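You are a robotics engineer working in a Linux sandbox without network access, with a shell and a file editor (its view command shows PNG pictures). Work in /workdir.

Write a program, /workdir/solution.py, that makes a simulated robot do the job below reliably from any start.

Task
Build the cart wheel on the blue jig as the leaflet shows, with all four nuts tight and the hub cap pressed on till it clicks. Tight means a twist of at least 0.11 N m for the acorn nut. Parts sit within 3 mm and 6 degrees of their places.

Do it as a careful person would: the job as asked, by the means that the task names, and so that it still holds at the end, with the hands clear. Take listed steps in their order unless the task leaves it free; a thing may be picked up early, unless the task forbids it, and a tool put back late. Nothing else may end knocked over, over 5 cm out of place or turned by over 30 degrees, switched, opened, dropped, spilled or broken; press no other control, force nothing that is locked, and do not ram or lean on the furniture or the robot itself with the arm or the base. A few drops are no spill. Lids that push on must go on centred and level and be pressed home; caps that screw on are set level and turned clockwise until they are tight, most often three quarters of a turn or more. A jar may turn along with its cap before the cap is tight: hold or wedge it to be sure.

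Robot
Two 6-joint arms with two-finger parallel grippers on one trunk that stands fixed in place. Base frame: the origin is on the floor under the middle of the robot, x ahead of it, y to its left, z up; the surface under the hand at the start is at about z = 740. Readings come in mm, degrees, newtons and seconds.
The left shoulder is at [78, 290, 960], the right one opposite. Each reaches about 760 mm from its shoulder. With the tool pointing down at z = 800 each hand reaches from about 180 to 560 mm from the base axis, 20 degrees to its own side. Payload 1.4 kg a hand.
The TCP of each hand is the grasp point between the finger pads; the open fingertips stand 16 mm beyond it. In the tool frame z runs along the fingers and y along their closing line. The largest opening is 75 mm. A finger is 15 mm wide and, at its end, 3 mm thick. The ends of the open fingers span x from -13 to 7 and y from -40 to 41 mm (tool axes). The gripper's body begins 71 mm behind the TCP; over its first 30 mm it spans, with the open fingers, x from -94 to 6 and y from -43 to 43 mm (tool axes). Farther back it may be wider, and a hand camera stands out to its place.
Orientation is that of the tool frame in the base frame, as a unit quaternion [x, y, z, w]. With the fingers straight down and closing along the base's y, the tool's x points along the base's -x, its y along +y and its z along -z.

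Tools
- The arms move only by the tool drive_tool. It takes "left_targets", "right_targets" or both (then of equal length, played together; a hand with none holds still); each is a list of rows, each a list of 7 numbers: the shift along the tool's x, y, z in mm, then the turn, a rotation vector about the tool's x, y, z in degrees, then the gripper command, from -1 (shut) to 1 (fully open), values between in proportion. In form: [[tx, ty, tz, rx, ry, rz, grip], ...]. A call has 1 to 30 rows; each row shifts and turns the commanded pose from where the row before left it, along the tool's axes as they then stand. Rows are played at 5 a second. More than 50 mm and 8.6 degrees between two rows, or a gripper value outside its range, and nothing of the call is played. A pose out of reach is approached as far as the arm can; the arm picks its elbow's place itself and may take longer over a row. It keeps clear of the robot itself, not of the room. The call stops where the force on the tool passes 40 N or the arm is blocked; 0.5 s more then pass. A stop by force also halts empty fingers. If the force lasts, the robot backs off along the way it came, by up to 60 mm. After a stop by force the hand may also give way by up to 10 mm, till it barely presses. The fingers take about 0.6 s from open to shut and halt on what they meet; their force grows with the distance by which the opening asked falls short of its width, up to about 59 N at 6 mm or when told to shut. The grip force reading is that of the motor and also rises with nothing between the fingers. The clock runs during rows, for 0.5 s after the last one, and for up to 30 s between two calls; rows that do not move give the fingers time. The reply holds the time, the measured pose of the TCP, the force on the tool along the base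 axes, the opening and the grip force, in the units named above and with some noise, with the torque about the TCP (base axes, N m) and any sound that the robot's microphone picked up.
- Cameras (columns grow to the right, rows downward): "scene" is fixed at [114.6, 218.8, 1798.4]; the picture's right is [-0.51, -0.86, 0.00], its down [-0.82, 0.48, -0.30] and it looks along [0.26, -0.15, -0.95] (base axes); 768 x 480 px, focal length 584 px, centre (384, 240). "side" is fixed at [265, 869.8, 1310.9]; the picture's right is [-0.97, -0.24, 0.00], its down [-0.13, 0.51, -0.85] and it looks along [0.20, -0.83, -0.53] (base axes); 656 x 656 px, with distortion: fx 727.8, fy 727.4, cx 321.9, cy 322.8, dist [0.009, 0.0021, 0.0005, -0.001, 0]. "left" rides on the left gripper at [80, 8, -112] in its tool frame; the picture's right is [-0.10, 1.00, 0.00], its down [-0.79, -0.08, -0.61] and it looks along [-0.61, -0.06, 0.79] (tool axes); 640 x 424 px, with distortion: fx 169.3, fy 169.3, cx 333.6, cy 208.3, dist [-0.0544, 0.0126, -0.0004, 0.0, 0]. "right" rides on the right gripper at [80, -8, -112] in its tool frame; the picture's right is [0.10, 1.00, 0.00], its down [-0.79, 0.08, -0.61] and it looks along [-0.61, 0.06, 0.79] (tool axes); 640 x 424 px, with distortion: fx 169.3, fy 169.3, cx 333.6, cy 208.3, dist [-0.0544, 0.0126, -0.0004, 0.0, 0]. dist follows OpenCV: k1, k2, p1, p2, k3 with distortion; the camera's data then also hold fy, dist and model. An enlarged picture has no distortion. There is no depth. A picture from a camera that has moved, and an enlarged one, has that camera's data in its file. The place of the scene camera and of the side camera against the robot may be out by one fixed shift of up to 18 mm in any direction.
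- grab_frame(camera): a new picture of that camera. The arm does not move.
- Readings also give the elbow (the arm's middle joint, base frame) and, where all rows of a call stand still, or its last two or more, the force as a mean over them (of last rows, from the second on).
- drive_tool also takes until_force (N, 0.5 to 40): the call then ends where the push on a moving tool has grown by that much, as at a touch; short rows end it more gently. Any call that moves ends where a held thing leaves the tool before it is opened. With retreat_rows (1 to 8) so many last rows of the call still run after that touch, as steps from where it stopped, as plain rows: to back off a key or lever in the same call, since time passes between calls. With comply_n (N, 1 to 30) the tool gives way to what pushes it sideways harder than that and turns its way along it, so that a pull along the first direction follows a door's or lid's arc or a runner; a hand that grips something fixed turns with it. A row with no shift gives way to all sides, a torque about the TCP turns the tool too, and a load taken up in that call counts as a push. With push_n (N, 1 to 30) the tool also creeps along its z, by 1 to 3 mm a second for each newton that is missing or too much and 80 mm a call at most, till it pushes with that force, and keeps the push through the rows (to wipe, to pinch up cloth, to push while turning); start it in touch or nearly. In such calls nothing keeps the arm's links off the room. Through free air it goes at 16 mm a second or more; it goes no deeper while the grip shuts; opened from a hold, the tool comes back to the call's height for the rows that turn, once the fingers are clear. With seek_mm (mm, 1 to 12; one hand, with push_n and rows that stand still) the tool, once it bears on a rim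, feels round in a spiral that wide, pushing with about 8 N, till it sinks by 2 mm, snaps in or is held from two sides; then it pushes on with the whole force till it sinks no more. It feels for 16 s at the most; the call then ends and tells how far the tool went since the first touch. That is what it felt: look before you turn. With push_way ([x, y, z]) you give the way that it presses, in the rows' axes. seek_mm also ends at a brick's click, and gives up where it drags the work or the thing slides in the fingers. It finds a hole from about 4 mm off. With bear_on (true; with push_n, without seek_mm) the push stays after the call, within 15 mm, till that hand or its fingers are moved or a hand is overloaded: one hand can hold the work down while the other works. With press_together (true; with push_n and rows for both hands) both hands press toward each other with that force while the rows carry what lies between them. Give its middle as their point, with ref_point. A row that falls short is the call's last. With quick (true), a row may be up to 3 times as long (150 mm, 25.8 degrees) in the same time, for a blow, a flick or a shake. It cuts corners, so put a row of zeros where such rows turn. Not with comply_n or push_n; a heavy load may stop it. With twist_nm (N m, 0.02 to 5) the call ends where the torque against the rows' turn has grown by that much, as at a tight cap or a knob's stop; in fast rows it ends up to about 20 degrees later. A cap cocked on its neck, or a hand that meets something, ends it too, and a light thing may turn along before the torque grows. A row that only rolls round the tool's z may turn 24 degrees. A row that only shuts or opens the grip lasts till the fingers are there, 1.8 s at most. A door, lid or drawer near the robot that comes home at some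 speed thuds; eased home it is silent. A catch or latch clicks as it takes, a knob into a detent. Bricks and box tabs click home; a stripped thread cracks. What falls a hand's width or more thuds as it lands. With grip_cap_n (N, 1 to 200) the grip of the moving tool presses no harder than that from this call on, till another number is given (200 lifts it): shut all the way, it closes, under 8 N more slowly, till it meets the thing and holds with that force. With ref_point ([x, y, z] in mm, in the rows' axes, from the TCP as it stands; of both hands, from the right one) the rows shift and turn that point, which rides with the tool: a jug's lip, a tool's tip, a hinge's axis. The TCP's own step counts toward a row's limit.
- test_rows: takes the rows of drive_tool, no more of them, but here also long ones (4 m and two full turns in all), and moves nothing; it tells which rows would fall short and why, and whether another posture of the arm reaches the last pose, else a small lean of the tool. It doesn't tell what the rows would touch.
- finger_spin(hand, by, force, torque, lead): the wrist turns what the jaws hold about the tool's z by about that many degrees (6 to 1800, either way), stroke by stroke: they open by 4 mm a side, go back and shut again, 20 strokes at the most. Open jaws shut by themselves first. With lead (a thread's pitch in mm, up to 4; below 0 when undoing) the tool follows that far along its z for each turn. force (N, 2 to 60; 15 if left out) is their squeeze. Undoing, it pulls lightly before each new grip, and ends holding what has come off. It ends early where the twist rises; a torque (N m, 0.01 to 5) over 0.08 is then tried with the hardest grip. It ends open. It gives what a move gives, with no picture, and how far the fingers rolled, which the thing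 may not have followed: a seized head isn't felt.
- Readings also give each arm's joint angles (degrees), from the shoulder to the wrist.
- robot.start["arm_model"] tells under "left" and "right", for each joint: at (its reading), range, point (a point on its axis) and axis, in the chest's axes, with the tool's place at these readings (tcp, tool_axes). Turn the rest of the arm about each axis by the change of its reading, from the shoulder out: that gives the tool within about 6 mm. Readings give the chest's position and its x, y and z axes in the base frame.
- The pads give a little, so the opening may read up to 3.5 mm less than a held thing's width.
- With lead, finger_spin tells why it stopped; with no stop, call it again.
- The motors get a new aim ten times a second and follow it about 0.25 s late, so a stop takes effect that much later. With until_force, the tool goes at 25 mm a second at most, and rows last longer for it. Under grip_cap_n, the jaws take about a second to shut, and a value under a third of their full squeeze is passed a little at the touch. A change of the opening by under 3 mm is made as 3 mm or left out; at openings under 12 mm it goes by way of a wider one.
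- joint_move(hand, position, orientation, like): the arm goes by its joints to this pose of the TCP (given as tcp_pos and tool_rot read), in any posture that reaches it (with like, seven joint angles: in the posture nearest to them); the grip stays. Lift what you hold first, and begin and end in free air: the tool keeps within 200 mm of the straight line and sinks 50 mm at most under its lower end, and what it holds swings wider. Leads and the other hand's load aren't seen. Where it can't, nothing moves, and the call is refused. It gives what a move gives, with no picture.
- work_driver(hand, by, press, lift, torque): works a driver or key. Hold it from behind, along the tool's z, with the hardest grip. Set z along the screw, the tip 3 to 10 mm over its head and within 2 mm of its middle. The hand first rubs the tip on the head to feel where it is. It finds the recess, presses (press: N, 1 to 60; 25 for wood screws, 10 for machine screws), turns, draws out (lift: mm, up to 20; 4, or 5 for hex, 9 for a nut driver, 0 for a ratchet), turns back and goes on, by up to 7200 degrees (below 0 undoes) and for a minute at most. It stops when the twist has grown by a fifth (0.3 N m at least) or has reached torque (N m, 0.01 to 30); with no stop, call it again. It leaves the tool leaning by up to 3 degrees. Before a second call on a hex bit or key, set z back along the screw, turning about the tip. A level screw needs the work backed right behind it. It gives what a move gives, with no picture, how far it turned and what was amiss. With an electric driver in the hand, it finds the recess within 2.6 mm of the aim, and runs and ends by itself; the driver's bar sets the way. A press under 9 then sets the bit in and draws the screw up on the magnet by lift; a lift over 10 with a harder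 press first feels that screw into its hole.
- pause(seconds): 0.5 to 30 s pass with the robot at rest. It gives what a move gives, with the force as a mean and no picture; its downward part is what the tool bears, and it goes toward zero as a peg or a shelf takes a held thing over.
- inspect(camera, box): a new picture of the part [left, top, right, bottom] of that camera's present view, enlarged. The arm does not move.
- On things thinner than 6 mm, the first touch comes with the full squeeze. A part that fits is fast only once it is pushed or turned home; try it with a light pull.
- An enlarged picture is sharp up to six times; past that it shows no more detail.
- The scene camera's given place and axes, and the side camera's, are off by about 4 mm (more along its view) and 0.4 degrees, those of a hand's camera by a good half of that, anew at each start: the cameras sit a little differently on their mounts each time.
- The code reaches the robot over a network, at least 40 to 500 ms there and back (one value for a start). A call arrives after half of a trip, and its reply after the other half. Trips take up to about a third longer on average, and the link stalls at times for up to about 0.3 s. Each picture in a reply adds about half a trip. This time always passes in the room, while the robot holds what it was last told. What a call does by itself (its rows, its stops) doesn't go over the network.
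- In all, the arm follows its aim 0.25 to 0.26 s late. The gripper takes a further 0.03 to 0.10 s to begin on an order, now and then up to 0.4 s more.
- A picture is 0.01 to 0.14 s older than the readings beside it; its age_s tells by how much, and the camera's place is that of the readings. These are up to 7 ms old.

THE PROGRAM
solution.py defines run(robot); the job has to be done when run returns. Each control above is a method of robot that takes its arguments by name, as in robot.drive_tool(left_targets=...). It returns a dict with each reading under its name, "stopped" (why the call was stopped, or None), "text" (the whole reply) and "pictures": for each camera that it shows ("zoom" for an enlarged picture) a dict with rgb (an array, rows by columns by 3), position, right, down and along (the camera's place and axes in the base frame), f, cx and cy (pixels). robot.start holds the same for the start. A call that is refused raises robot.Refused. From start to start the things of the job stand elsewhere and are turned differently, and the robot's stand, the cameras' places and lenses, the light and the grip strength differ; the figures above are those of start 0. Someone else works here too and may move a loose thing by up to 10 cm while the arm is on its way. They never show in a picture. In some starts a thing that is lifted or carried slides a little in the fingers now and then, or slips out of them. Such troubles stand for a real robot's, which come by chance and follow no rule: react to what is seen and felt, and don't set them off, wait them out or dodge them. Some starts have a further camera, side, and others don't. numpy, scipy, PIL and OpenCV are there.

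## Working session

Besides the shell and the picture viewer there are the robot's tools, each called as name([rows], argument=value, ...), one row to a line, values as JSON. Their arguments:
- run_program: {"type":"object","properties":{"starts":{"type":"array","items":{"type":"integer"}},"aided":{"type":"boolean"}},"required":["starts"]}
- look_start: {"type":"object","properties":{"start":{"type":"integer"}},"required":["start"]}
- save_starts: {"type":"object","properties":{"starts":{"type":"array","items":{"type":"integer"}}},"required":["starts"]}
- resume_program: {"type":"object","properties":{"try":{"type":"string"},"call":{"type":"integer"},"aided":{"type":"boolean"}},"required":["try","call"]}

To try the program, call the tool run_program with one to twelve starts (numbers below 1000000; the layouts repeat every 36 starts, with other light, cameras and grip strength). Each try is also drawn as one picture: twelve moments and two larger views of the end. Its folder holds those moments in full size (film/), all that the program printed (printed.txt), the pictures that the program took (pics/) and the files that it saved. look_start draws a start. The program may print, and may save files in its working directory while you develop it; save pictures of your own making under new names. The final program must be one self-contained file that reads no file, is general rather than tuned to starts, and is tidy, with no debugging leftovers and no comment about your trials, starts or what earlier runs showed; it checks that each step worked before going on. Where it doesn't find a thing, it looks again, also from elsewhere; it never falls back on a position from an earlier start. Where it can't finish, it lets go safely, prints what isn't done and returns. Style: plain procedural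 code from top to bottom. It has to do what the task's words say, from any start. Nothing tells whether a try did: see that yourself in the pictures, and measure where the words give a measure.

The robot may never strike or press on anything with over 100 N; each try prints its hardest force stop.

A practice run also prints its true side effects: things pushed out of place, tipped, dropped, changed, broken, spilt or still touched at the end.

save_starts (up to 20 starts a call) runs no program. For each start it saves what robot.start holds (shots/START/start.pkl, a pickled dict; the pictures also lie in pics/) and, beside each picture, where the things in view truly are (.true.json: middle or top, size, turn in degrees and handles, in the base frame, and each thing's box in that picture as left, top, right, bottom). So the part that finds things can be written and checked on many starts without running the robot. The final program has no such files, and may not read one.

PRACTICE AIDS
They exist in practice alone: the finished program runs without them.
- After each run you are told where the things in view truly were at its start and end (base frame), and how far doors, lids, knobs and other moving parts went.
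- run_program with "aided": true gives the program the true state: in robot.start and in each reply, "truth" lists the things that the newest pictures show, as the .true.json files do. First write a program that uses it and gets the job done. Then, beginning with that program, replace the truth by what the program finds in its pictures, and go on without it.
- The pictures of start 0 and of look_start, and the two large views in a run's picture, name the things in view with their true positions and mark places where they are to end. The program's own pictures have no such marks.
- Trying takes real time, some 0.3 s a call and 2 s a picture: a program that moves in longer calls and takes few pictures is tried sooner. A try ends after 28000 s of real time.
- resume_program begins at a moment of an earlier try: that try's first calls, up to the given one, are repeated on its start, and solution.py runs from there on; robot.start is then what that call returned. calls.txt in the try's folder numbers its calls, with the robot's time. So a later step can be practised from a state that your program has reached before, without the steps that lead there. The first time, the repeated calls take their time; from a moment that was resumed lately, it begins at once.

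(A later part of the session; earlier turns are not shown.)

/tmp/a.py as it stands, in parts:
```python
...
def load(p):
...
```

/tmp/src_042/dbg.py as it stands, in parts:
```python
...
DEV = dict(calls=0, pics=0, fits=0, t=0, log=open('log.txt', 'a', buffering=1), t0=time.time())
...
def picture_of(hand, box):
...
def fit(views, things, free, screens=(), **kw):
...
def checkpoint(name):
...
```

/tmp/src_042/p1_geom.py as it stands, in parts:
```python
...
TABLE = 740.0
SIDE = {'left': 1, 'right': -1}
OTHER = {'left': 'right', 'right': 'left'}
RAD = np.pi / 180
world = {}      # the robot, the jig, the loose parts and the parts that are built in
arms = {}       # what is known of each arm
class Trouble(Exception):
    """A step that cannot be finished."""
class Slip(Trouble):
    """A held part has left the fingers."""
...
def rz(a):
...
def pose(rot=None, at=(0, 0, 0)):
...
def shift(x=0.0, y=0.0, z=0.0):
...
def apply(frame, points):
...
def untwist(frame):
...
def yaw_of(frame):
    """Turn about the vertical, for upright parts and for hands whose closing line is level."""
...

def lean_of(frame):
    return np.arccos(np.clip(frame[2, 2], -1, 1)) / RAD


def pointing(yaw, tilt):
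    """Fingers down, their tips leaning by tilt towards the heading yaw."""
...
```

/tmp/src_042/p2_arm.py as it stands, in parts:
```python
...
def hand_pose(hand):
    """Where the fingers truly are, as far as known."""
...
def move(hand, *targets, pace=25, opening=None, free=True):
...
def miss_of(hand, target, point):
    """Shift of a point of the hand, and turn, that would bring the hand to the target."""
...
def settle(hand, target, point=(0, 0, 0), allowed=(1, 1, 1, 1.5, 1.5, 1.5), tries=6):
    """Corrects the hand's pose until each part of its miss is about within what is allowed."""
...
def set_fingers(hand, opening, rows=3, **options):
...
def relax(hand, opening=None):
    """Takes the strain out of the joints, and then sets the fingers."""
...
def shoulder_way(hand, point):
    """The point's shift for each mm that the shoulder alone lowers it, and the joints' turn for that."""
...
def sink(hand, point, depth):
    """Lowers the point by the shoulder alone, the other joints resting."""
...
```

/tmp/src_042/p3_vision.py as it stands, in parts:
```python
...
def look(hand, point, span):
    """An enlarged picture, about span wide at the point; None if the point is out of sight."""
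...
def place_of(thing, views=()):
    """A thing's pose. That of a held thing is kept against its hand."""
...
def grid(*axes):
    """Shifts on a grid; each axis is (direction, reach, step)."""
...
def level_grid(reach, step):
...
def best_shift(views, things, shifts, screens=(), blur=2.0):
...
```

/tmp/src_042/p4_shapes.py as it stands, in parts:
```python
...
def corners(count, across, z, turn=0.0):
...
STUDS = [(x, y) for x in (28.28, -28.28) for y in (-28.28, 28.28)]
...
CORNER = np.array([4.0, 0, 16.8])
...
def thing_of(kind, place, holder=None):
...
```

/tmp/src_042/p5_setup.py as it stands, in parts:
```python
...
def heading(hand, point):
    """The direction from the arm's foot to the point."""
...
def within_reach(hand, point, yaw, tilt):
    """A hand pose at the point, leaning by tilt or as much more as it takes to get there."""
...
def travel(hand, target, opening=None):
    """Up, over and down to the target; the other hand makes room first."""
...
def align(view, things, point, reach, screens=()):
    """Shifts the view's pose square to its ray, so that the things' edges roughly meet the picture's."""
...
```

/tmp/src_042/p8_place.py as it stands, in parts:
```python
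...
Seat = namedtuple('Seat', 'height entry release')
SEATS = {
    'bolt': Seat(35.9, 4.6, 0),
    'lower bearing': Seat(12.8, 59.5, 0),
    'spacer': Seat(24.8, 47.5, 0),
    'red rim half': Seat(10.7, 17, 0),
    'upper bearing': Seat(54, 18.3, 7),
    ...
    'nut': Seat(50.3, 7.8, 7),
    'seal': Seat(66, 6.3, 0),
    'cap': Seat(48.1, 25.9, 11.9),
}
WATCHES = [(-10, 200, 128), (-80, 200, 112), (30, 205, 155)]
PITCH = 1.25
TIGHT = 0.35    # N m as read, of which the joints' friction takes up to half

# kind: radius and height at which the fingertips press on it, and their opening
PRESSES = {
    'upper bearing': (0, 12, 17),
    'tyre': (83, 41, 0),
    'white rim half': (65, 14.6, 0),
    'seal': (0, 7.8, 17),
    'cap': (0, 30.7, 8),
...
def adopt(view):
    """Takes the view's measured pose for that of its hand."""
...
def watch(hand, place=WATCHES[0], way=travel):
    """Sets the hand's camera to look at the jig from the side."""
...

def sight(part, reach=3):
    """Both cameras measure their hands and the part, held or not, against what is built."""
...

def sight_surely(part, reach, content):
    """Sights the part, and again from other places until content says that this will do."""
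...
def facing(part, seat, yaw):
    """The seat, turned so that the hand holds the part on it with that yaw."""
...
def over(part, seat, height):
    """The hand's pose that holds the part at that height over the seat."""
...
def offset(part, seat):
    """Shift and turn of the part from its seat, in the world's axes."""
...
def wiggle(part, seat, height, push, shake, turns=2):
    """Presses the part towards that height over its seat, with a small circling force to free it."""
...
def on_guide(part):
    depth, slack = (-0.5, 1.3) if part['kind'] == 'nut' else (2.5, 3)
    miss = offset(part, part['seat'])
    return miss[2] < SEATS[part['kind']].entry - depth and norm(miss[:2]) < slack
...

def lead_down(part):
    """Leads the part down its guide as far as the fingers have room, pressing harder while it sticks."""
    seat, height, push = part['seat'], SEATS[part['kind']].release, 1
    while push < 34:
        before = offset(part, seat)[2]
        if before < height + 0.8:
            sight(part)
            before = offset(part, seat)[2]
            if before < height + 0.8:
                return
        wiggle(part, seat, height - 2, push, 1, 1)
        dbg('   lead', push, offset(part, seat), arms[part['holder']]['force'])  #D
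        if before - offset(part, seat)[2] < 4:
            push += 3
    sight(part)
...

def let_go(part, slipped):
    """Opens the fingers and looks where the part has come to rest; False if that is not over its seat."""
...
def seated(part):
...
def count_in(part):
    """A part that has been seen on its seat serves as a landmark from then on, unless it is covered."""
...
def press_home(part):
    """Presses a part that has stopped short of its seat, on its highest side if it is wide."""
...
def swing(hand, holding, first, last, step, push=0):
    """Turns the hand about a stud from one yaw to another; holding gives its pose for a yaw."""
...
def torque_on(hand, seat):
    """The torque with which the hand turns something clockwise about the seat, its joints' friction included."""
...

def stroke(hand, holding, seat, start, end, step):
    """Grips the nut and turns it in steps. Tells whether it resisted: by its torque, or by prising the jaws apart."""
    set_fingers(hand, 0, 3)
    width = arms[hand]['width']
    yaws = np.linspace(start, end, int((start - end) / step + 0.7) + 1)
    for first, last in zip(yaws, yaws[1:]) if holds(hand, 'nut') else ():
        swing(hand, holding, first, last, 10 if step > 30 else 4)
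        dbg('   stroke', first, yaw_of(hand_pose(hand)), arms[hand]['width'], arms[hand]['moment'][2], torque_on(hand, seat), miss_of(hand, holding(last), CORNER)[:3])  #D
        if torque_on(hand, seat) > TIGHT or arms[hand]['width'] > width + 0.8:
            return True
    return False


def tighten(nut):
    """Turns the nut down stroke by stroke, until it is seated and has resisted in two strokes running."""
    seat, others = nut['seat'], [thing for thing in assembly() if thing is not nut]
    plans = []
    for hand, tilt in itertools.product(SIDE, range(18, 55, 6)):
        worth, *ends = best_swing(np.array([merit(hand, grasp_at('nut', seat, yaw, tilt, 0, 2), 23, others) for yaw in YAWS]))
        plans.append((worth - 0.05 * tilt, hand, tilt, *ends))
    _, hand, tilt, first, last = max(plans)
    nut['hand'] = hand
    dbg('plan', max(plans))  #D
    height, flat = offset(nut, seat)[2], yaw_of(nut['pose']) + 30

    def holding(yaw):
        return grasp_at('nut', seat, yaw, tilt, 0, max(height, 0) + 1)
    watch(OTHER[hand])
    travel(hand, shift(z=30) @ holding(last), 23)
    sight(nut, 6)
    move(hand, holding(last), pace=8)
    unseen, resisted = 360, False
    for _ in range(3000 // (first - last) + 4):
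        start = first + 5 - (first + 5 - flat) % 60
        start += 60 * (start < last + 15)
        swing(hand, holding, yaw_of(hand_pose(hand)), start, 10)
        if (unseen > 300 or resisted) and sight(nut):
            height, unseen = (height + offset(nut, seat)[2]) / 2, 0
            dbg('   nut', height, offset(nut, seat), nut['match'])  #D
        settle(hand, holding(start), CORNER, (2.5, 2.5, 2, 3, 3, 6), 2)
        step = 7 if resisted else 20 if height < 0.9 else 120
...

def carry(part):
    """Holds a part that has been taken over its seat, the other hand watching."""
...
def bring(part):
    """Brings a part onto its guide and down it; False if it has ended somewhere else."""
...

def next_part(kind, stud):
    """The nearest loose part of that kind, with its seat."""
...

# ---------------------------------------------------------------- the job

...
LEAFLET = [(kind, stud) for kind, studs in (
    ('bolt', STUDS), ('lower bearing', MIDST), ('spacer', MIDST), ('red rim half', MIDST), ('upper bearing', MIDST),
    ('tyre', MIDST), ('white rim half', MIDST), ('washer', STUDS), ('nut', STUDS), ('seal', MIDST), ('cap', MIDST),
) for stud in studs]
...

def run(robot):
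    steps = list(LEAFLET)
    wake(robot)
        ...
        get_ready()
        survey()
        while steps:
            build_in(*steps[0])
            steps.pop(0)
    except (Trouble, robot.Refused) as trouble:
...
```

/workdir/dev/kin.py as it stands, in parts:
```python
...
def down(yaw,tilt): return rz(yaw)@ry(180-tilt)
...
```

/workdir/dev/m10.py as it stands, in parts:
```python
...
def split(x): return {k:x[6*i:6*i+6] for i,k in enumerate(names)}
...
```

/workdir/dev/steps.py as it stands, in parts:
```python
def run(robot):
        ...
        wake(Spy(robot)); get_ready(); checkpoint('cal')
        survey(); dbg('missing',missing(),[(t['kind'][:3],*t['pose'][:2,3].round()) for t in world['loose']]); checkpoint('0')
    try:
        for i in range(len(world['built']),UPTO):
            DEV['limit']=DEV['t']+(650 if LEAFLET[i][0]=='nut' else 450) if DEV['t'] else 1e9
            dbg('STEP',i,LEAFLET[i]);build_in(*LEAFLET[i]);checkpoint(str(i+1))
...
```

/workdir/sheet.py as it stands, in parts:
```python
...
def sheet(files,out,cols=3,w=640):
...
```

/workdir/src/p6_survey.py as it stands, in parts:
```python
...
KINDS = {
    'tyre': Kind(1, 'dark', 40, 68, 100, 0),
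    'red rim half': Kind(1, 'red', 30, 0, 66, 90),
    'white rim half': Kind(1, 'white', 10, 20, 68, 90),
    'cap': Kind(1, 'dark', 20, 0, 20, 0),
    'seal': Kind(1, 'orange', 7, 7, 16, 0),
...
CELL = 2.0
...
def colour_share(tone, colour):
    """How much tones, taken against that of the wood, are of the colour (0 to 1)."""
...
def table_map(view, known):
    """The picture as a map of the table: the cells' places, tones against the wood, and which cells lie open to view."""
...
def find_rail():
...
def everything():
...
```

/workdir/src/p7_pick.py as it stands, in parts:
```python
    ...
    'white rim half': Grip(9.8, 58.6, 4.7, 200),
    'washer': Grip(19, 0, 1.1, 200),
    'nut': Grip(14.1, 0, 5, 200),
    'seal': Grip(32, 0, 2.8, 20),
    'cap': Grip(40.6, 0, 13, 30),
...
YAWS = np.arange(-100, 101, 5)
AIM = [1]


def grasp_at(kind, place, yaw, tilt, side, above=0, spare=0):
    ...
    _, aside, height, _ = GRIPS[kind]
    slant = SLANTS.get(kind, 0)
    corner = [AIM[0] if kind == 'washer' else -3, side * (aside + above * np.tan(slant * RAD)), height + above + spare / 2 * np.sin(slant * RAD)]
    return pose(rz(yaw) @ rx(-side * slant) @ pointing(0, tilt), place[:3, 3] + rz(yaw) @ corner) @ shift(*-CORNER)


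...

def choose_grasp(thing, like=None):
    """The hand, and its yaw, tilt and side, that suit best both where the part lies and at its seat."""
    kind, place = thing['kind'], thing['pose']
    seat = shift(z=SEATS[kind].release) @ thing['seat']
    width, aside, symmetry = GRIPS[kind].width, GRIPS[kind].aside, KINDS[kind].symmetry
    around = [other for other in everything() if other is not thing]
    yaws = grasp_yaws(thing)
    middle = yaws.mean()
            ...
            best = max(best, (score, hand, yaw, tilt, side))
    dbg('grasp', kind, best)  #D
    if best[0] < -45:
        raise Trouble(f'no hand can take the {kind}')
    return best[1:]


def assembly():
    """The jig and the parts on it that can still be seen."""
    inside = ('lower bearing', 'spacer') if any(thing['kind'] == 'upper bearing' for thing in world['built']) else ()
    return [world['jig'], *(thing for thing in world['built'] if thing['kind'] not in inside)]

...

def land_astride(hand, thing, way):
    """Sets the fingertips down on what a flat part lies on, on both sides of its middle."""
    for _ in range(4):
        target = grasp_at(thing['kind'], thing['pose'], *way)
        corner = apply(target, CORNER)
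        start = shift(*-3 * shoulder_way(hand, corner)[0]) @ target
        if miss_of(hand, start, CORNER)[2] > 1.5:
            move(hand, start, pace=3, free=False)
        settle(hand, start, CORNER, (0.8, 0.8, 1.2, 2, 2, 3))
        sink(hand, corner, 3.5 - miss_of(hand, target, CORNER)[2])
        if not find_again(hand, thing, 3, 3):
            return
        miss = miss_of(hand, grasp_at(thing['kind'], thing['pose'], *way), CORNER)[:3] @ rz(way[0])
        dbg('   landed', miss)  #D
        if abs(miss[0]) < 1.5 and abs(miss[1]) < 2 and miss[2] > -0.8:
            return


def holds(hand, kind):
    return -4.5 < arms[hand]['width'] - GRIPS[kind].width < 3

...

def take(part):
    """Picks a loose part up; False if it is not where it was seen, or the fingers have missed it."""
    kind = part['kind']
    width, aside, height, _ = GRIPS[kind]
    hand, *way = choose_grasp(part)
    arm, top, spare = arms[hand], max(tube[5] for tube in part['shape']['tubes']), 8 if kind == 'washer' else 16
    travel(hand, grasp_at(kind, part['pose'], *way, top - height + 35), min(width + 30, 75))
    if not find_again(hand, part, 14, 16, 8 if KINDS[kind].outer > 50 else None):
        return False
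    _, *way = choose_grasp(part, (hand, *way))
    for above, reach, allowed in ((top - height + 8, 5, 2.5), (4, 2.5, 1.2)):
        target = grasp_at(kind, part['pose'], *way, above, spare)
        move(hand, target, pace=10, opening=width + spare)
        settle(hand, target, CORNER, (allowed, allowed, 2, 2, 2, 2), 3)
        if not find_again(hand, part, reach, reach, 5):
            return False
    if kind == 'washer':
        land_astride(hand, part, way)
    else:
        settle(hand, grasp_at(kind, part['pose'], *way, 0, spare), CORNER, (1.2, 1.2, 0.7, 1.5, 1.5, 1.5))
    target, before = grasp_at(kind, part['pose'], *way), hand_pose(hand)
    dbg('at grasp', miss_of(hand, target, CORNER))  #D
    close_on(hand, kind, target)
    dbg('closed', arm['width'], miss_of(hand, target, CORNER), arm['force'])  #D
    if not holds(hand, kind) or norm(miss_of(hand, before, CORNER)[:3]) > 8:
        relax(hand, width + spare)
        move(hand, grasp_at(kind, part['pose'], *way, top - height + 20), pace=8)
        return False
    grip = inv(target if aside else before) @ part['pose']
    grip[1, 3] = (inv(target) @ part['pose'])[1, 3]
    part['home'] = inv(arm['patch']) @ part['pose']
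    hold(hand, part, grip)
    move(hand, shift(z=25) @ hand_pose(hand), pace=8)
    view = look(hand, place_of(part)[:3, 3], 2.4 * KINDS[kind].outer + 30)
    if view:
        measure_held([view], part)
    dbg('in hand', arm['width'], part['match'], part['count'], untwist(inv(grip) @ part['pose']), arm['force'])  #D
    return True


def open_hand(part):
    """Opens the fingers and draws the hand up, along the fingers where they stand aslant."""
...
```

```bash
cd /workdir && for r in 020_start8 022_start8 023_start8 035_start8 039_start10 039_start2 039_start4 042_start10 042_start13; do echo == $r; grep -B4 -A2 "left the tool" runs/$r/log.txt | sed 's/np.float64//g; s/np.int64//g; s/  */ /g' | cut -c1-130; awk '/STEP/{k=$0} /left the tool/{print k}' runs/$r/log.txt; done
```

```text
== 020_start8
[490|638s] at grasp [-3.13 -0.12 -1.91 -0.15 1.02 -0.08]
[491|640s] closed 8.30 [-2.68 0.06 -2.04 -0.07 0.91 -0.25] [-6.2 0.1 0.2]
[493|642s] in hand 7.80 0.23 257 [-0. -0. 0. 0. 0. -0.]
[497|650s] sight 53 [('tyr', 0.57, 208), ('whi', 0.33, 381)] [-0. -0. 0. 0. 0. -0.] [ 0.38 -0.7 -3.54] [-5.72 0.48 -3.49]
[498|654s] >> stopped in row 11 (right hand): the held thing left the tool; the commanded pose is now the measured one
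[500|654s] sight 56 [('upp', 0.37, 104), ('tyr', 0.55, 147), ('whi', 0.23, 417)] [-0. -0. 0. 0. 0. -0.] [-1.35 -3.6 0.05] [-0.21 0
[503|659s] line 3 -0.83 [-1.5 1.29 -2.83 -0.45 -0.3 -0.23]
[474|614s] STEP 9 ('white rim half',)
== 022_start8
[482|629s] find_again white rim half 0.74 282 [-0.31 0.18 -0.47 -0.54 0.31 -0.17]
[488|636s] at grasp [-2.5 1.84 -1.36 0.59 0.84 0.44]
[490|640s] closed 7.40 [-0.6 -1.36 -2.66 -0.1 -0.14 -0.82] [-4.9 0.3 4. ]
[492|641s] in hand 7.40 0.69 261 [ 2.26 -2.74 -1.95 -0.09 2.22 -3.75]
[494|646s] >> stopped in row 5 (right hand): the held thing left the tool; the commanded pose is now the measured one
[494|646s] TROUBLE slipped
[474|0s] STEP 9 ('white rim half',)
== 023_start8
[568|764s] in hand 7.80 0.71 259 [ 2.45 -2.45 -6.29 -4.42 3.57 -1.98]
[570|768s] 30 0 7.80 57.30 [ 1. 1.4 -3.8] 0.70 [0.07 0.05 0.02] [ 0.02 -0. 0.05] 40
[572|771s] 30 1 7.80 56.70 [ 0.4 0.3 -3.4] 0.72 [0.13 0.14 0.01] [-0.04 0. 0.11] 41
[574|774s] 30 2 7.80 56.80 [ 2.2 0. -5. ] 0.70 [ 0.21 0.16 -0.03] [-0.04 0.01 0.04] 42
[575|776s] >> stopped in row 5 (right hand): the held thing left the tool; the commanded pose is now the measured one
[575|776s] TROUBLE slipped
[578|779s] find_again white rim half 0.92 304 [ 1.59 0.12 -0.2 -0.65 0.78 2.17]

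== 035_start8
[871|1337s] stroke 90.03 79.71 13.10 -0.07 [-0.01 1.83 -0.5 ]
[875|1340s] sight 36 [('upp', 0.44, 103), ('whi', 0.96, 263), ('nut', 0.66, 78)] [-1.31 0.09 0.4 0.2 0.03 2.2 ] [ 0.4 -0.75 0.13] 
[875|1340s] nut 2391.20 [-0.92 -0.94 -0.07 0.18 0.12 51.45] 0.66
[880|1358s] stroke 79.71 -26.90 13.40 0.50 [2.88 0.06 3.81]
[886|1373s] >> stopped in row 13 (right hand): the held thing left the tool; the commanded pose is now the measured one
[886|1373s] TROUBLE slipped
[709|0s] STEP 14 ('nut', (28.28, -28.28))
== 039_start10
[391|632s] at grasp [-0.34 -0.31 0.69 -0.67 0.1 -0.42]
[392|634s] closed 17.60 [-0.54 -0.32 0.64 -0.7 0.14 -0.41] [-2.6 -1.2 -0.2]
[394|636s] in hand 17.60 0.94 109 [ 0.25 0.1 0.47 0.55 -0.54 -0.01] [ 0.7 0.4 -3.6]
[395|640s] >> heard: thud
[395|640s] >> stopped in row 7 (left hand): the held thing left the tool; the commanded pose is now the measured one
[395|640s] TROUBLE slipped
[395|640s] CHECKPOINT trouble real 1027 cpu 71
[377|607s] STEP 5 ('spacer',)
== 039_start2
[363|551s] find_again red rim half 0.94 228 [ 0. 1.63 0.43 -0.22 -0.16 0.12]
[365|554s] find_again red rim half 0.93 218 [ 0.14 0.39 -0.26 -0.19 -0.22 -0.01]
[368|558s] at grasp [-0.66 -0.11 0.27 -0.05 0.06 -0.07]
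[369|560s] closed 32.70 [-0.59 -0.22 0.29 -0.07 0.04 -0.07] [-2.7 -2.1 1.6]
[370|562s] >> stopped in row 6 (right hand): the held thing left the tool; the commanded pose is now the measured one
[370|562s] TROUBLE slipped
[370|562s] CHECKPOINT trouble real 870 cpu 54
[359|542s] STEP 6 ('red rim half',)
== 039_start4
[385|509s] find_again red rim half 0.92 225 [ 0.3 0.58 0.25 -0.37 0. -0.07]
[387|511s] find_again red rim half 0.89 216 [-0.16 0.56 -0.08 -0.34 -0.05 0.07]
[393|518s] at grasp [ 0.64 -0.03 -0.84 0.23 -0.23 -0.02]
[394|519s] closed 33.00 [ 0.71 -0.06 -0.91 0.22 -0.23 -0.03] [-0.9 -0.2 0.2]
[395|521s] >> stopped in row 6 (right hand): the held thing left the tool; the commanded pose is now the measured one
[395|521s] TROUBLE slipped
[395|521s] CHECKPOINT trouble real 890 cpu 60
[381|502s] STEP 6 ('red rim half',)
== 042_start10
[380|611s] find_again upper bearing 0.93 270 [ 0.17 -0.54 0.21 1.07 0.55 0. ]
[383|615s] find_again upper bearing 0.95 291 [ 0.76 -0.74 0.36 1.04 0.4 -0. ]
[386|619s] at grasp [-0.14 -0.57 -0.55 0.26 0.8 -0.26]
[387|622s] closed 31.60 [-0.08 -0.48 -0.43 0.28 0.78 -0.32] [-1.8 -0.9 3.6]
[388|623s] >> stopped in row 6 (left hand): the held thing left the tool; the commanded pose is now the measured one
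[388|623s] SLIP [441.89 449.84 766.05]
[393|631s] identify [440.39 457.55 750. ] [('lower bearing', 0.69, 99), ('upper bearing', 0.91, 113), ('nut', 0.45, 59), ('bolt', 
[376|602s] STEP 7 ('upper bearing', (0, 0))
== 042_start13
[514|749s] landed [ 1.13 0.56 -0.7 ]
[514|749s] at grasp [ 1.03 0.71 -0.7 0.37 -0.12 0.47]
[515|751s] closed 15.80 [ 0.09 0.64 -0.98 0.33 0.12 0.44] [-2.7 0.4 3.4]
[517|753s] in hand 15.80 0.83 72 [-0.83 -0.05 -1.26 0.12 -0.8 0. ] [ 0.3 0.9 -2. ]
[519|759s] >> stopped in row 3 (left hand): the held thing left the tool; the commanded pose is now the measured one
[519|759s] SLIP [629.95 191.24 814.73]
[524|766s] identify [538.62 199.82 759. ] [('seal', 0.15, 87), ('spacer', 0.27, 70), ('washer', 0.58, 38), ('washer', 0.81, 38)]
[502|733s] STEP 10 ('washer', (28.28, -28.28))
```

```bash
cd /workdir && ls runs/039_start10 runs/039_start10/film | head -50; ls runs/039_start10/pics | tail -4; tail -5 runs/039_start10/calls.txt | cut -c1-250
```

```text
runs/039_start10:
calls.txt
film
film.png
log.txt
pics
printed.txt
solution.py
state_0.pkl
state_1.pkl
state_2.pkl
state_3.pkl
state_4.pkl
state_5.pkl
state_cal.pkl
state_trouble.pkl
views.pkl

runs/039_start10/film:
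00_0s.png
01_24s.png
02_48s.png
03_91s.png
04_115s.png
05_148s.png
06_191s.png
07_243s.png
08_306s.png
09_429s.png
10_535s.png
11_641s.png
443_left.json
443_left.png
444_right.json
444_right.png
393 636.2 s drive_tool
394 636.6 s inspect
395 639.6 s drive_tool
396 640.0 s grab_frame
397 640.5 s grab_frame
```

```bash
cd /workdir && python -c "
import cv2
from sheet import sheet
a=cv2.imread('runs/039_start10/pics/443_left.png');b=cv2.imread('runs/039_start10/film/11_641s.png')
sheet([a[::-1,::-1].copy(),b],'v/a.png',2,700)"
```

```text
(no output)
```

View /workdir/v/a.png

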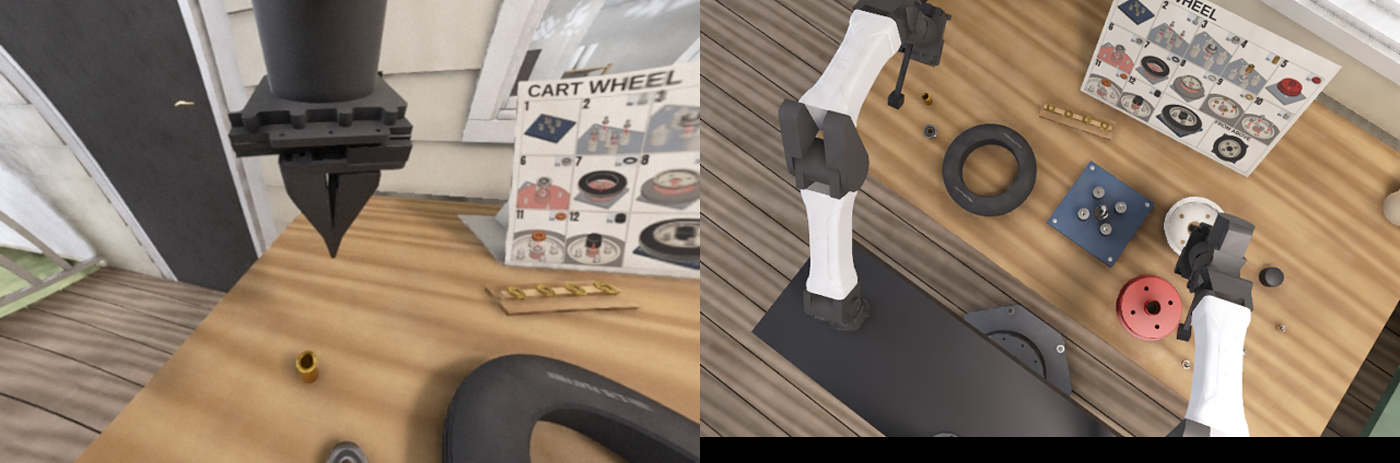

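```bash
cd /workdir && python - <<'E'
def sub(f,a,b):
    s=open(f).read(); assert s.count(a)==1,(f,a,s.count(a)); open(f,'w').write(s.replace(a,b))
def between(f,a,b,new):
    s=open(f).read(); i=s.index(a); j=s.index(b,i) if b else len(s); open(f,'w').write(s[:i]+new+s[j:])
between('src/p1_geom.py','def lean_of','def pointing','')
f='src/p7_pick.py'
sub(f,"AIM = [1]\n","")
sub(f,"""    slant = SLANTS.get(kind, 0)
    corner = [AIM[0] if kind == 'washer' else -3, side * (aside + above * np.tan(slant * RAD)), height + above + spare / 2 * np.sin(slant * RAD)]
""","""    slant = SLANTS.get(kind, 0)
    corner = [-1.5 if kind == 'washer' else -3, side * (aside + above * np.tan(slant * RAD)),
              height + above + spare / 2 * np.sin(slant * RAD)]
""")
sub(f,"'washer': Grip(19, 0, 1.1, 200)","'washer': Grip(19, 0, 1.1, 20)")
sub(f,"'seal': Grip(32, 0, 2.8, 20)","'seal': Grip(32, 0, 2.8, 40)")
sub(f,'''def choose_grasp(thing, like=None):
    """The hand, and its yaw, tilt and side, that suit best both where the part lies and at its seat."""
''','''def best_grasp(thing, things, like=None):
    """Worth, hand, yaw, tilt and side of the grasp that suits best both where the part lies and at its seat."""
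''')
sub(f,"    around = [other for other in everything() if other is not thing]\n","    around = [other for other in things if other is not thing]\n")
sub(f,'''    dbg('grasp', kind, best)  #D
    if best[0] < -45:
        raise Trouble(f'no hand can take the {kind}')
    return best[1:]
''','''    dbg('grasp', kind, best)  #D
    return best


def choose_grasp(thing, like=None):
    worth, *grasp = best_grasp(thing, everything(), like)
    if worth < -45:
        raise Trouble(f"no hand can take the {thing['kind']}")
    return grasp
''')
between(f,'def land_astride','def holds','''def land_astride(hand, thing, way):
    """Sets the fingertips down on what a flat part lies on, on both sides of its middle; False if that fails."""
    for beyond in (4, 5, 6, 6, 6):
        target = grasp_at(thing['kind'], thing['pose'], *way)
        corner = apply(target, CORNER)
        start = shift(*-3 * shoulder_way(hand, corner)[0]) @ target
        if miss_of(hand, start, CORNER)[2] > 1.5:
            move(hand, start, pace=3, free=False)
        settle(hand, start, CORNER, (1, 1, 1.5, 2, 2, 3))
        sink(hand, corner, beyond - miss_of(hand, target, CORNER)[2])
        if not find_again(hand, thing, 3, 3):
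            return False
        miss = miss_of(hand, grasp_at(thing['kind'], thing['pose'], *way), CORNER)[:3] @ rz(way[0])
        dbg('   landed', miss)  #D
        if abs(miss[0]) < 2.2 and abs(miss[1]) < 2.5 and miss[2] > -0.8:
            return True
    return False


''')
between(f,'def take(part)','def open_hand','''def take(part):
    """Picks a loose part up; False if it is not where it was seen, or the fingers have missed it."""
    kind = part['kind']
    width, aside, height, _ = GRIPS[kind]
    hand, *way = choose_grasp(part)
    arm, top, flat = arms[hand], max(tube[5] for tube in part['shape']['tubes']), kind == 'washer'
    spare, doubt = (8, 20) if flat else (16, 15)
    travel(hand, grasp_at(kind, part['pose'], *way, top - height + 35), min(width + 30, 75))
    if not find_again(hand, part, doubt, doubt + 1, 8 if KINDS[kind].outer > 50 else None):
        return False
    _, *way = choose_grasp(part, (hand, *way))
    for above, reach, allowed in ((top - height + 8, 5, 2.5), (4, 2.5, 1.2)):
        target = grasp_at(kind, part['pose'], *way, above, spare)
        move(hand, target, pace=10, opening=width + spare)
        settle(hand, target, CORNER, (allowed, allowed, 2, 2, 2, 2), 3)
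        if not find_again(hand, part, reach, reach, 5):
            return False
    if not flat:
        settle(hand, grasp_at(kind, part['pose'], *way, 0, spare), CORNER, (1.2, 1.2, 0.7, 1.5, 1.5, 1.5))
    elif not land_astride(hand, part, way):
        return False
    target, before = grasp_at(kind, part['pose'], *way), hand_pose(hand)
    dbg('at grasp', miss_of(hand, target, CORNER))  #D
    close_on(hand, kind, target)
    dbg('closed', arm['width'], miss_of(hand, target, CORNER), arm['force'])  #D
    if not holds(hand, kind) or norm(miss_of(hand, before, CORNER)[:3]) > 8:
        relax(hand, width + spare)
        move(hand, grasp_at(kind, part['pose'], *way, top - height + 20), pace=8)
        return False
    grip = inv(target if aside else before) @ part['pose']
    grip[1, 3] = (inv(target) @ part['pose'])[1, 3]
    part['home'] = inv(arm['patch']) @ part['pose']
    hold(hand, part, grip)
    move(hand, shift(z=25) @ hand_pose(hand), pace=8)
    view = look(hand, place_of(part)[:3, 3], 2.4 * KINDS[kind].outer + 30)
    if view:
        measure_held([view], part)
    dbg('in hand', arm['width'], part['match'], part['count'], untwist(inv(grip) @ part['pose']), arm['force'])  #D
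    return True


''')
open(f,'a').write('''

def bare_table(hand):
    """Places in the hand's easy reach round which its camera shows nothing but the table."""
    travel(hand, within_reach(hand, (380, 300 * SIDE[hand], TABLE + 225), 0, 5), 75)
    ground, tone, open_ground = table_map(picture_of(hand, [90, 0, 550, 305]), everything())
    bare = (open_ground > 0) & (colour_share(tone, 'wood') > 0.5)
    room = cv2.distanceTransform(bare.astype('u1'), cv2.DIST_L2, 3) * CELL
    spots = ground[::8, ::8][room[::8, ::8] > 24] * [1, 1, 0] + [0, 0, TABLE]
    return [spot for spot in spots if 320 < spot[0] < 520 and 140 < spot[1] * SIDE[hand] < 530]


def free_place(part, spots):
    """The pose, on one of the spots, in which a held part is best laid down."""
    hand, things = part['holder'], everything()

    def worth(place):
        room = min(norm(place[:2, 3] - thing['pose'][:2, 3]) - (KINDS[thing['kind']].outer if thing['kind'] in KINDS else 130)
                   for thing in things)
        return merit(hand, over(part, place, 0), 33, things) + min(room - 40, 0)
    return max((facing(part, shift(*spot), heading(hand, spot)) for spot in spots), key=worth, default=part['home'])
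''')
f='src/p8_place.py'
sub(f,"'seal': Seat(66, 6.3, 0)","'seal': Seat(66.6, 5.7, 0)")
sub(f,"WATCHES = [","# a part is on its guide when it is this far under the entry, and this near to its axis\nGUIDED = {'nut': (-0.5, 1.3), 'seal': (0.9, 1.6)}\nWATCHES = [")
sub(f,"    depth, slack = (-0.5, 1.3) if part['kind'] == 'nut' else (2.5, 3)\n","    depth, slack = GUIDED.get(part['kind'], (2.5, 3))\n")
between(f,'def lead_down','def let_go','''def lead_down(part):
    """Leads the part down its guide as far as the fingers have room, pressing harder while it sticks."""
    seat, height, push = part['seat'], SEATS[part['kind']].release, 1
    while push < 34 and offset(part, seat)[2] > height + 0.8:
        before = offset(part, seat)[2]
        wiggle(part, seat, height - 2, push, 1, 1)
        stuck = before - offset(part, seat)[2] < 4
        if stuck or offset(part, seat)[2] < height + 0.8:
            sight(part)
        dbg('   lead', push, offset(part, seat), arms[part['holder']]['force'])  #D
        push += 3 * stuck


''')
between(f,'def stroke','def carry','''def stroke(hand, holding, seat, start, end, step):
    """Turns the gripped nut in steps. Tells whether it resisted: by its torque, or by prising the jaws apart."""
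    width = arms[hand]['width']
    yaws = np.linspace(start, end, max(int((start - end) / step + 0.7), 1) + 1)
    for first, last in zip(yaws, yaws[1:]):
        swing(hand, holding, first, last, 9 if step > 30 else 4)
        dbg('   stroke', first, yaw_of(hand_pose(hand)), arms[hand]['width'], arms[hand]['moment'][2], torque_on(hand, seat), miss_of(hand, holding(last), CORNER)[:3])  #D
        if torque_on(hand, seat) > TIGHT or arms[hand]['width'] > width + 0.8:
            return True
    return False


def plan_strokes(nut):
    """The hand that best turns the nut, its tilt, and its first and last yaw."""
    others, plans = [thing for thing in assembly() if thing is not nut], []
    for hand, tilt in itertools.product(SIDE, range(18, 55, 6)):
        grasps = [grasp_at('nut', nut['seat'], yaw, tilt, 0, 2) for yaw in YAWS]
        worth, *ends = best_swing(np.array([merit(hand, grasp, NUT_OPENING, others) for grasp in grasps]))
        plans.append((worth - 0.05 * tilt, hand, tilt, *ends))
    dbg('plan', max(plans))  #D
    return max(plans)[1:]


def tighten(nut):
    """Turns the nut down stroke by stroke, until it is seated and has resisted in two strokes running."""
    hand, tilt, first, last = plan_strokes(nut)
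    nut['hand'], seat = hand, nut['seat']
    height, flat = offset(nut, seat)[2], yaw_of(nut['pose']) + 30

    def holding(yaw):
        return grasp_at('nut', seat, yaw, tilt, 0, max(height, 0) + 1)
    watch(OTHER[hand])
    travel(hand, shift(z=30) @ holding(last), NUT_OPENING)
    unseen, resisted, astride = 360, False, False
    for _ in range(3000 // (first - last) + 10):
        start = first + 5 - (first + 5 - flat) % 60
        start += 60 * (start < last + 15)
        swing(hand, lambda yaw: shift(z=0 if astride else 30) @ holding(yaw), yaw_of(hand_pose(hand)), start, 9)
        if not astride:
            sight(nut, 6)
            move(hand, holding(start), pace=8)
        if (unseen > 300 or resisted or not astride) and sight(nut):
            height, unseen = (height + offset(nut, seat)[2]) / 2, 0
            dbg('   nut', height, offset(nut, seat), nut['match'])  #D
        settle(hand, holding(start), CORNER, (2.5, 2.5, 2, 3, 3, 6), 2)
        set_fingers(hand, 0, 3, grip_cap_n=GRIPS['nut'].squeeze)
        was, astride = resisted, holds(hand, 'nut')
        resisted = astride and stroke(hand, holding, seat, start, last, 7 if was else 20 if height < 0.9 else 120)
        if astride:
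            flat = yaw_of(hand_pose(hand))
            unseen, height = unseen + start - flat, height - (start - flat) * PITCH / 360
            nut['pose'] = seat @ pose(rz(flat - 30 - yaw_of(seat)), (0, 0, max(height, 0)))
        relax(hand, NUT_OPENING)
        done = was and resisted and height < 1
        astride = astride and norm(miss_of(hand, holding(flat), CORNER)[:2]) < 6
        if done or not astride:
            dbg('   lifted', done)  #D
            move(hand, shift(z=30) @ hand_pose(hand), pace=8)
        if done:
            return
    raise Trouble('a nut does not get tight')


''')
sub(f,"PITCH = 1.25\n","PITCH = 1.25\nNUT_OPENING = 25\n")
between(f,'def next_part','# ---------------------------------------------------------------- the job','''def find_on_wheel(kind):
    """Looks for a small part that has fallen onto the level faces of what is built."""
    built, jig = [thing['kind'] for thing in world['built']], world['jig']['pose']
    faces = [face for on, under, face in FACES if on in ('jig', *built) and under not in built]
    for place in WATCHES if KINDS[kind].outer < 25 else ():
        for hand in SIDE:
            watch(hand, place)
        views = [view for view in (look(hand, apply(jig, (0, 0, 45)), 280) for hand in SIDE) if view]
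        views, trials = against_built(views, assembly(), apply(jig, (0, 0, 45)), 8), []
        for height, inner, outer in faces if views else ():
            spots = grid(((1, 0, 0), outer, 1.5), ((0, 1, 0), outer, 1.5))
            spots = spots[abs(norm(spots, axis=1) - (inner + outer) / 2) < (outer - inner) / 2]
            for middle in corners(8, inner + outer, 0):
                trials.append(thing_of(kind, jig @ shift(*middle[:2], height)))
                near = spots[norm(spots - middle, axis=1) < 0.45 * outer] - middle
                trials[-1]['pose'] = best_shift(views, trials[-1:], near @ jig[:3, :3].T, assembly())[0] @ trials[-1]['pose']
                level = trials[-1]['pose'][2, 3]
                locate(views, trials[-1], 2, assembly(), rise=2)
                trials[-1]['pose'] = stood(trials[-1], [level])
        fallen = [thing for thing in trials if thing['match'] > 0.7 and thing['count'] > 25
                  and all(norm(thing['pose'][:2, 3] - apply(jig, (*stud, 0))[:2]) > 9 for stud in STUDS)]
        dbg('on wheel', [(t['pose'][:3, 3].round(), round(t['match'], 2), t['count']) for t in trials if t['match'] > 0.5])  #D
        if fallen:
            note(max(fallen, key=lambda thing: thing['match']))
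            return


def search(part):
    """Finds a part again that is no longer where it was, beginning where it was last."""
    kind, last = part['kind'], part['pose'][:3, 3]
    forget(part)
    if norm(last[:2] - world['jig']['pose'][:2, 3]) < 110 and 'grip' in part:
        find_on_wheel(kind)
    survey(last, kind)


def seat_of(kind, stud):
    return world['jig']['pose'] @ pose(rz(30 if kind == 'bolt' else 0), (*stud, SEATS[kind].height))


def next_part(kind, stud):
    """The nearest loose part of that kind, with its seat."""
    for _ in range(3):
        parts = [thing for thing in world['loose'] if thing['kind'] == kind]
        if parts:
            part = min(parts, key=lambda thing: norm(thing['pose'][:2, 3] - world['jig']['pose'][:2, 3]) if thing['pose'][2, 3] > TABLE + 30 else thing['pose'][0, 3])
            part['seat'] = seat_of(kind, stud)
            return part
        survey(wanted=kind)
    raise Trouble(f'no {kind} was found')


def build_in(kind, stud):
    """Builds one part in, and does again what has not worked."""
    part, world['heard'] = None, []
    for _ in range(8):
        part = part or next_part(kind, stud)
        if not bring(part):
            search(part)
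            part = None
            continue
        if kind in PRESSES:
            press_home(part)
        if part.get('started'):
            tighten(part)
        if seated(part):
            count_in(part)
            return
    raise Trouble(f'the {kind} does not get onto its seat')


def fetch_washers():
    """Lays those washers on the open table which the wheel, once built, would put out of reach."""
    wheel = [thing_of(kind, seat_of(kind, (0, 0))) for kind in ('tyre', 'white rim half', 'upper bearing')]
    spots = {}
    for _ in range(7):
        washers = [thing for thing in world['loose'] if thing['kind'] == 'washer']
        for washer in washers:
            washer['seat'] = seat_of('washer', STUDS[0])
        shut_in = [washer for washer in washers if best_grasp(washer, wheel)[0] < -10]
        if not shut_in:
            return
        washer = shut_in[0]
        hand = best_grasp(washer, everything())[1]
        spots[hand] = spots.get(hand) or bare_table(hand)
        try:
            if take(washer):
                washer['home'] = free_place(washer, spots.get(washer['holder'], ()))
                dbg('ASIDE', washer['home'][:3, 3], len(spots[hand]))  #D
                put_back(washer)
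        except Slip:
            open_hand(washer)
        search(washer)


''')
between(f,'def sight(part','def sight_surely','''def against_built(views, fixed, point, reach, screens=()):
    """Measures the views' poses against fixed things, and adopts them; gives those views for which this has worked."""
    playing = [(thing, [0.3, 0.3, 0, 0, 0, 0.3]) for thing in fixed if thing['kind'] == 'white rim half']
    unsure = views
    for wide in (reach, 14):
        for view in unsure:
            view['pose'] = hand_pose(view['hand'])
            align(view, fixed, point, wide, screens)
        if unsure:
            fit(views, fixed, [(view, [2, 2, 2, 0.5, 0.5, 0.5]) for view in views] + playing, screens)
            unsure = [view for view in views if view['match'] <= 0.42]
    if unsure: dbg('UNSURE', [(v['hand'], v['match'], v['count']) for v in views])  #D
    views = [view for view in views if view['match'] > 0.42]
    DEV['was'] = [untwist(inv(hand_pose(v['hand'])) @ v['pose'])[:3] for v in views]  #D
    for view in views:
        adopt(view)
    return views


def sight(part, reach=3):
    """Both cameras measure their hands and the part, held or not, against what is built."""
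    fixed, size = [thing for thing in assembly() if thing is not part], KINDS[part['kind']].outer
    span = 2.2 * size + 110 if size > 50 else 150 if any(thing['kind'] == 'red rim half' for thing in fixed) else 115
    views = [view for view in (look(hand, apply(place_of(part), (0, 0, -3)), span) for hand in SIDE) if view]
    views, part['match'] = against_built(views, fixed, place_of(part)[:3, 3], reach, [part]), 0
    if not views:
        return False
    before = part['pose']  #D
    found = (measure_held if part['holder'] else measure_built)(views, part, fixed)
    dbg('sight', DEV['fits'], [(t['kind'][:3], round(t['match'], 2), t['count']) for t in (*fixed, part) if t['count'] > 100 or t is part], untwist(inv(before) @ part['pose']), *DEV['was'])  #D
    return found


''')
sub(f,"WATCHES = [","""# level faces of the wheel: what they belong to, what covers them, and their height and radii
FACES = [('jig', 'red rim half', (10, 15, 80)), ('red rim half', 'white rim half', (44.2, 24, 60)),
         ('tyre', None, (55.3, 72, 92)), ('white rim half', None, (47.3, 25, 52))]
WATCHES = [""")
sub(f,"        survey()\n        while","        survey()\n        find_rail()\n        fetch_washers()\n        while")
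sub('dev/steps.py',"checkpoint('0')","find_rail(); checkpoint('s'); fetch_washers(); dbg('washers',[t['pose'][:3,3].round() for t in world['loose'] if t['kind']=='washer']); checkpoint('0')")
E
cat > /tmp/d.py <<'E'
import sys;sys.argv=['x'];exec(open('/tmp/a.py').read().split("if __name__")[0])
def dbg(*a): pass
for s in (2,4,5,9,10,11,12,13,14,15,16,17):
    load(f'042_start{s}/state_0')
    W=[t for t in world['loose'] if t['kind']=='washer']
    for t in W:
        if t['pose'][2,3]<750: t['pose'][:3,3]+=[-16,2,17]
        t['seat']=seat_of('washer',STUDS[0])
    find_rail()
    wheel = [thing_of(kind, seat_of(kind, (0, 0))) for kind in ('tyre', 'white rim half', 'upper bearing')]
    t0=time.time()
    print(s,round(yaw_of(world['rail'])),[(*t['pose'][:2,3].round().astype(int).tolist(),round(best_grasp(t,wheel)[0]),round(best_grasp(t,everything())[0])) for t in W],round(time.time()-t0,1))
E
python /tmp/d.py
```

```text
2 18 [(608, 190, -2, -2), (621, 148, -4, -3), (647, 72, -24, -10), (636, 116, -15, -5)] 1.8
4 19 [(588, 218, -2, -2), (577, 256, -2, -2), (605, 178, -2, -2), (618, 139, -4, -3)] 1.9
5 3 [(623, 248, -2, -2), (626, 207, -2, -2), (629, 164, -2, -2), (630, 122, -5, -2)] 1.4
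9 18 [(587, 209, -2, -2), (616, 130, -7, -3), (602, 170, -2, -2), (627, 90, -23, -6)] 1.3
10 14 [(639, 263, -2, -2), (650, 224, -3, -3), (653, 181, -3, -3), (669, 145, -14, -4)] 1.2
11 -5 [(626, 206, -2, -2), (622, 164, -2, -2), (619, 119, -2, -2), (614, 79, -27, -2)] 1.2
12 5 [(571, 292, -2, -2), (578, 209, -2, -2), (575, 251, -2, -2), (565, 332, -2, -2)] 1.5
13 8 [(628, 151, -3, -3), (623, 194, -2, -2), (641, 70, -24, -6), (638, 115, -10, -3)] 1.4
14 -15 [(608, 231, -2, -2), (620, 271, -2, -2), (630, 312, -2, -2), (635, 350, -2, -2)] 1.4
15 -3 [(627, 227, -2, -2), (625, 184, -2, -2), (629, 272, -2, -2), (627, 144, -2, -2)] 1.3
16 -9 [(672, 67, -19, -4), (688, 190, -2, -2), (678, 108, -6, -3), (685, 149, -3, -3)] 1.3
17 -3 [(575, 259, -1, -1), (573, 217, -1, -1), (579, 301, -1, -1), (571, 176, -2, -2)] 1.5
```

```bash
cd /workdir && cat > /tmp/ed.py <<'E'
def sub(f,a,b):
    s=open(f).read(); assert s.count(a)==1,(f,a,s.count(a)); open(f,'w').write(s.replace(a,b))
def between(f,a,b,new):
    s=open(f).read(); i=s.index(a); j=s.index(b,i) if b else len(s); open(f,'w').write(s[:i]+new+s[j:])
E
python - <<'E'
exec(open('/tmp/ed.py').read())
f='src/p8_place.py'
between(f,'def find_on_wheel','def seat_of','''def lying_near(views, kind, middle, spots):
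    """The part of that kind that best fits the views, if it stood on one of the spots round the middle."""
    thing = thing_of(kind, shift(*middle))
    thing['pose'] = best_shift(views, [thing], spots - middle, assembly())[0] @ thing['pose']
    locate(views, thing, 2, assembly(), rise=2)
    return {**thing, 'pose': stood(thing, [middle[2]])}


def find_on_wheel(kind):
    """Looks for a small part that has fallen onto a level face of what is built."""
    built, jig = [thing['kind'] for thing in [world['jig'], *world['built']]], world['jig']['pose']
    faces = [face for owner, cover, face in FACES if owner in built and cover not in built]
    hub, studs = apply(jig, (0, 0, 45)), apply(jig, [(*stud, 0) for stud in STUDS])
    for place in WATCHES:
        if kind not in missing() or KINDS[kind].outer > 25:
            return
        for hand in SIDE:
            watch(hand, place)
        views = against_built([view for view in (look(hand, hub, 280) for hand in SIDE) if view], assembly(), hub, 8)
        trials = []
        for height, inner, outer in faces if views else ():
            spots = level_grid(outer, 1.5)
            spots = apply(jig, spots[(inner < norm(spots, axis=1)) & (norm(spots, axis=1) < outer)] + [0, 0, height])
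            trials += [lying_near(views, kind, middle, spots[norm(spots - middle, axis=1) < outer / 2])
                       for middle in apply(jig, corners(8, inner + outer, height))]
        dbg('on wheel', [(t['pose'][:3, 3].round(), round(t['match'], 2), t['count']) for t in trials if t['match'] > 0.5])  #D
        for thing in sorted(trials, key=lambda trial: -trial['match']):
            if thing['match'] > 0.7 and thing['count'] > 25 and norm(studs - thing['pose'][:3, 3] * [1, 1, 0] - [0, 0, TABLE], axis=1).min() > 9:
                note(thing)


def search(kind, near):
    """Looks for a missing part on the table and on the wheel, beginning near a place."""
    if norm(near[:2] - world['jig']['pose'][:2, 3]) < 100:
        find_on_wheel(kind)
    survey(near, kind)


''')
sub(f,"norm(studs - thing['pose'][:3, 3] * [1, 1, 0] - [0, 0, TABLE], axis=1).min() > 9","norm((studs - thing['pose'][:3, 3])[:, :2], axis=1).min() > 9")
sub(f,"""key=lambda thing: norm(thing['pose'][:2, 3] - world['jig']['pose'][:2, 3]) if thing['pose'][2, 3] > TABLE + 30 else thing['pose'][0, 3])""","""key=lambda thing: (thing['pose'][2, 3] < TABLE + 30, thing['pose'][0, 3]))""")
sub(f,'"""The nearest loose part of that kind, with its seat."""','"""A loose part of that kind, with its seat: one that lies on the wheel, or else the nearest."""')
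sub(f,"        survey(wanted=kind)\n","        search(kind, world['jig']['pose'][:3, 3])\n")
sub(f,"            search(part)\n","            forget(part)\n            search(kind, part['pose'][:3, 3])\n")
sub(f,"        search(washer)\n","        forget(washer)\n        survey(washer['pose'][:3, 3], 'washer')\n")
sub(f,"[0] < -10]","[0] < -4.5]")
sub('dev/steps.py',"def run(robot):\n","""_enter=enter
def enter(part):
    if DROPS and part['kind']=='washer' and len(world['built'])==12 and not DEV.get('dropped') and int(world['jig']['pose'][0,3]*1000)%2:
        DEV['dropped']=1; h=part['holder']
        move(h,shift(*(world['jig']['pose'][:3,:3]@[-12,28,0]))@hand_pose(h),pace=6); dbg('DROP')
        set_fingers(h,30); raise Slip('dropped on purpose')
    _enter(part)
DROPS=1
def run(robot):
""")
sub('dev/steps.py',"(650 if LEAFLET[i][0]=='nut' else 450)","(750 if LEAFLET[i][0]=='nut' else 550)")
E
./st 20; python dev/lint.py | grep -E "undefined|unused globals"
```

```text
unused globals {'run', 'os'}
```

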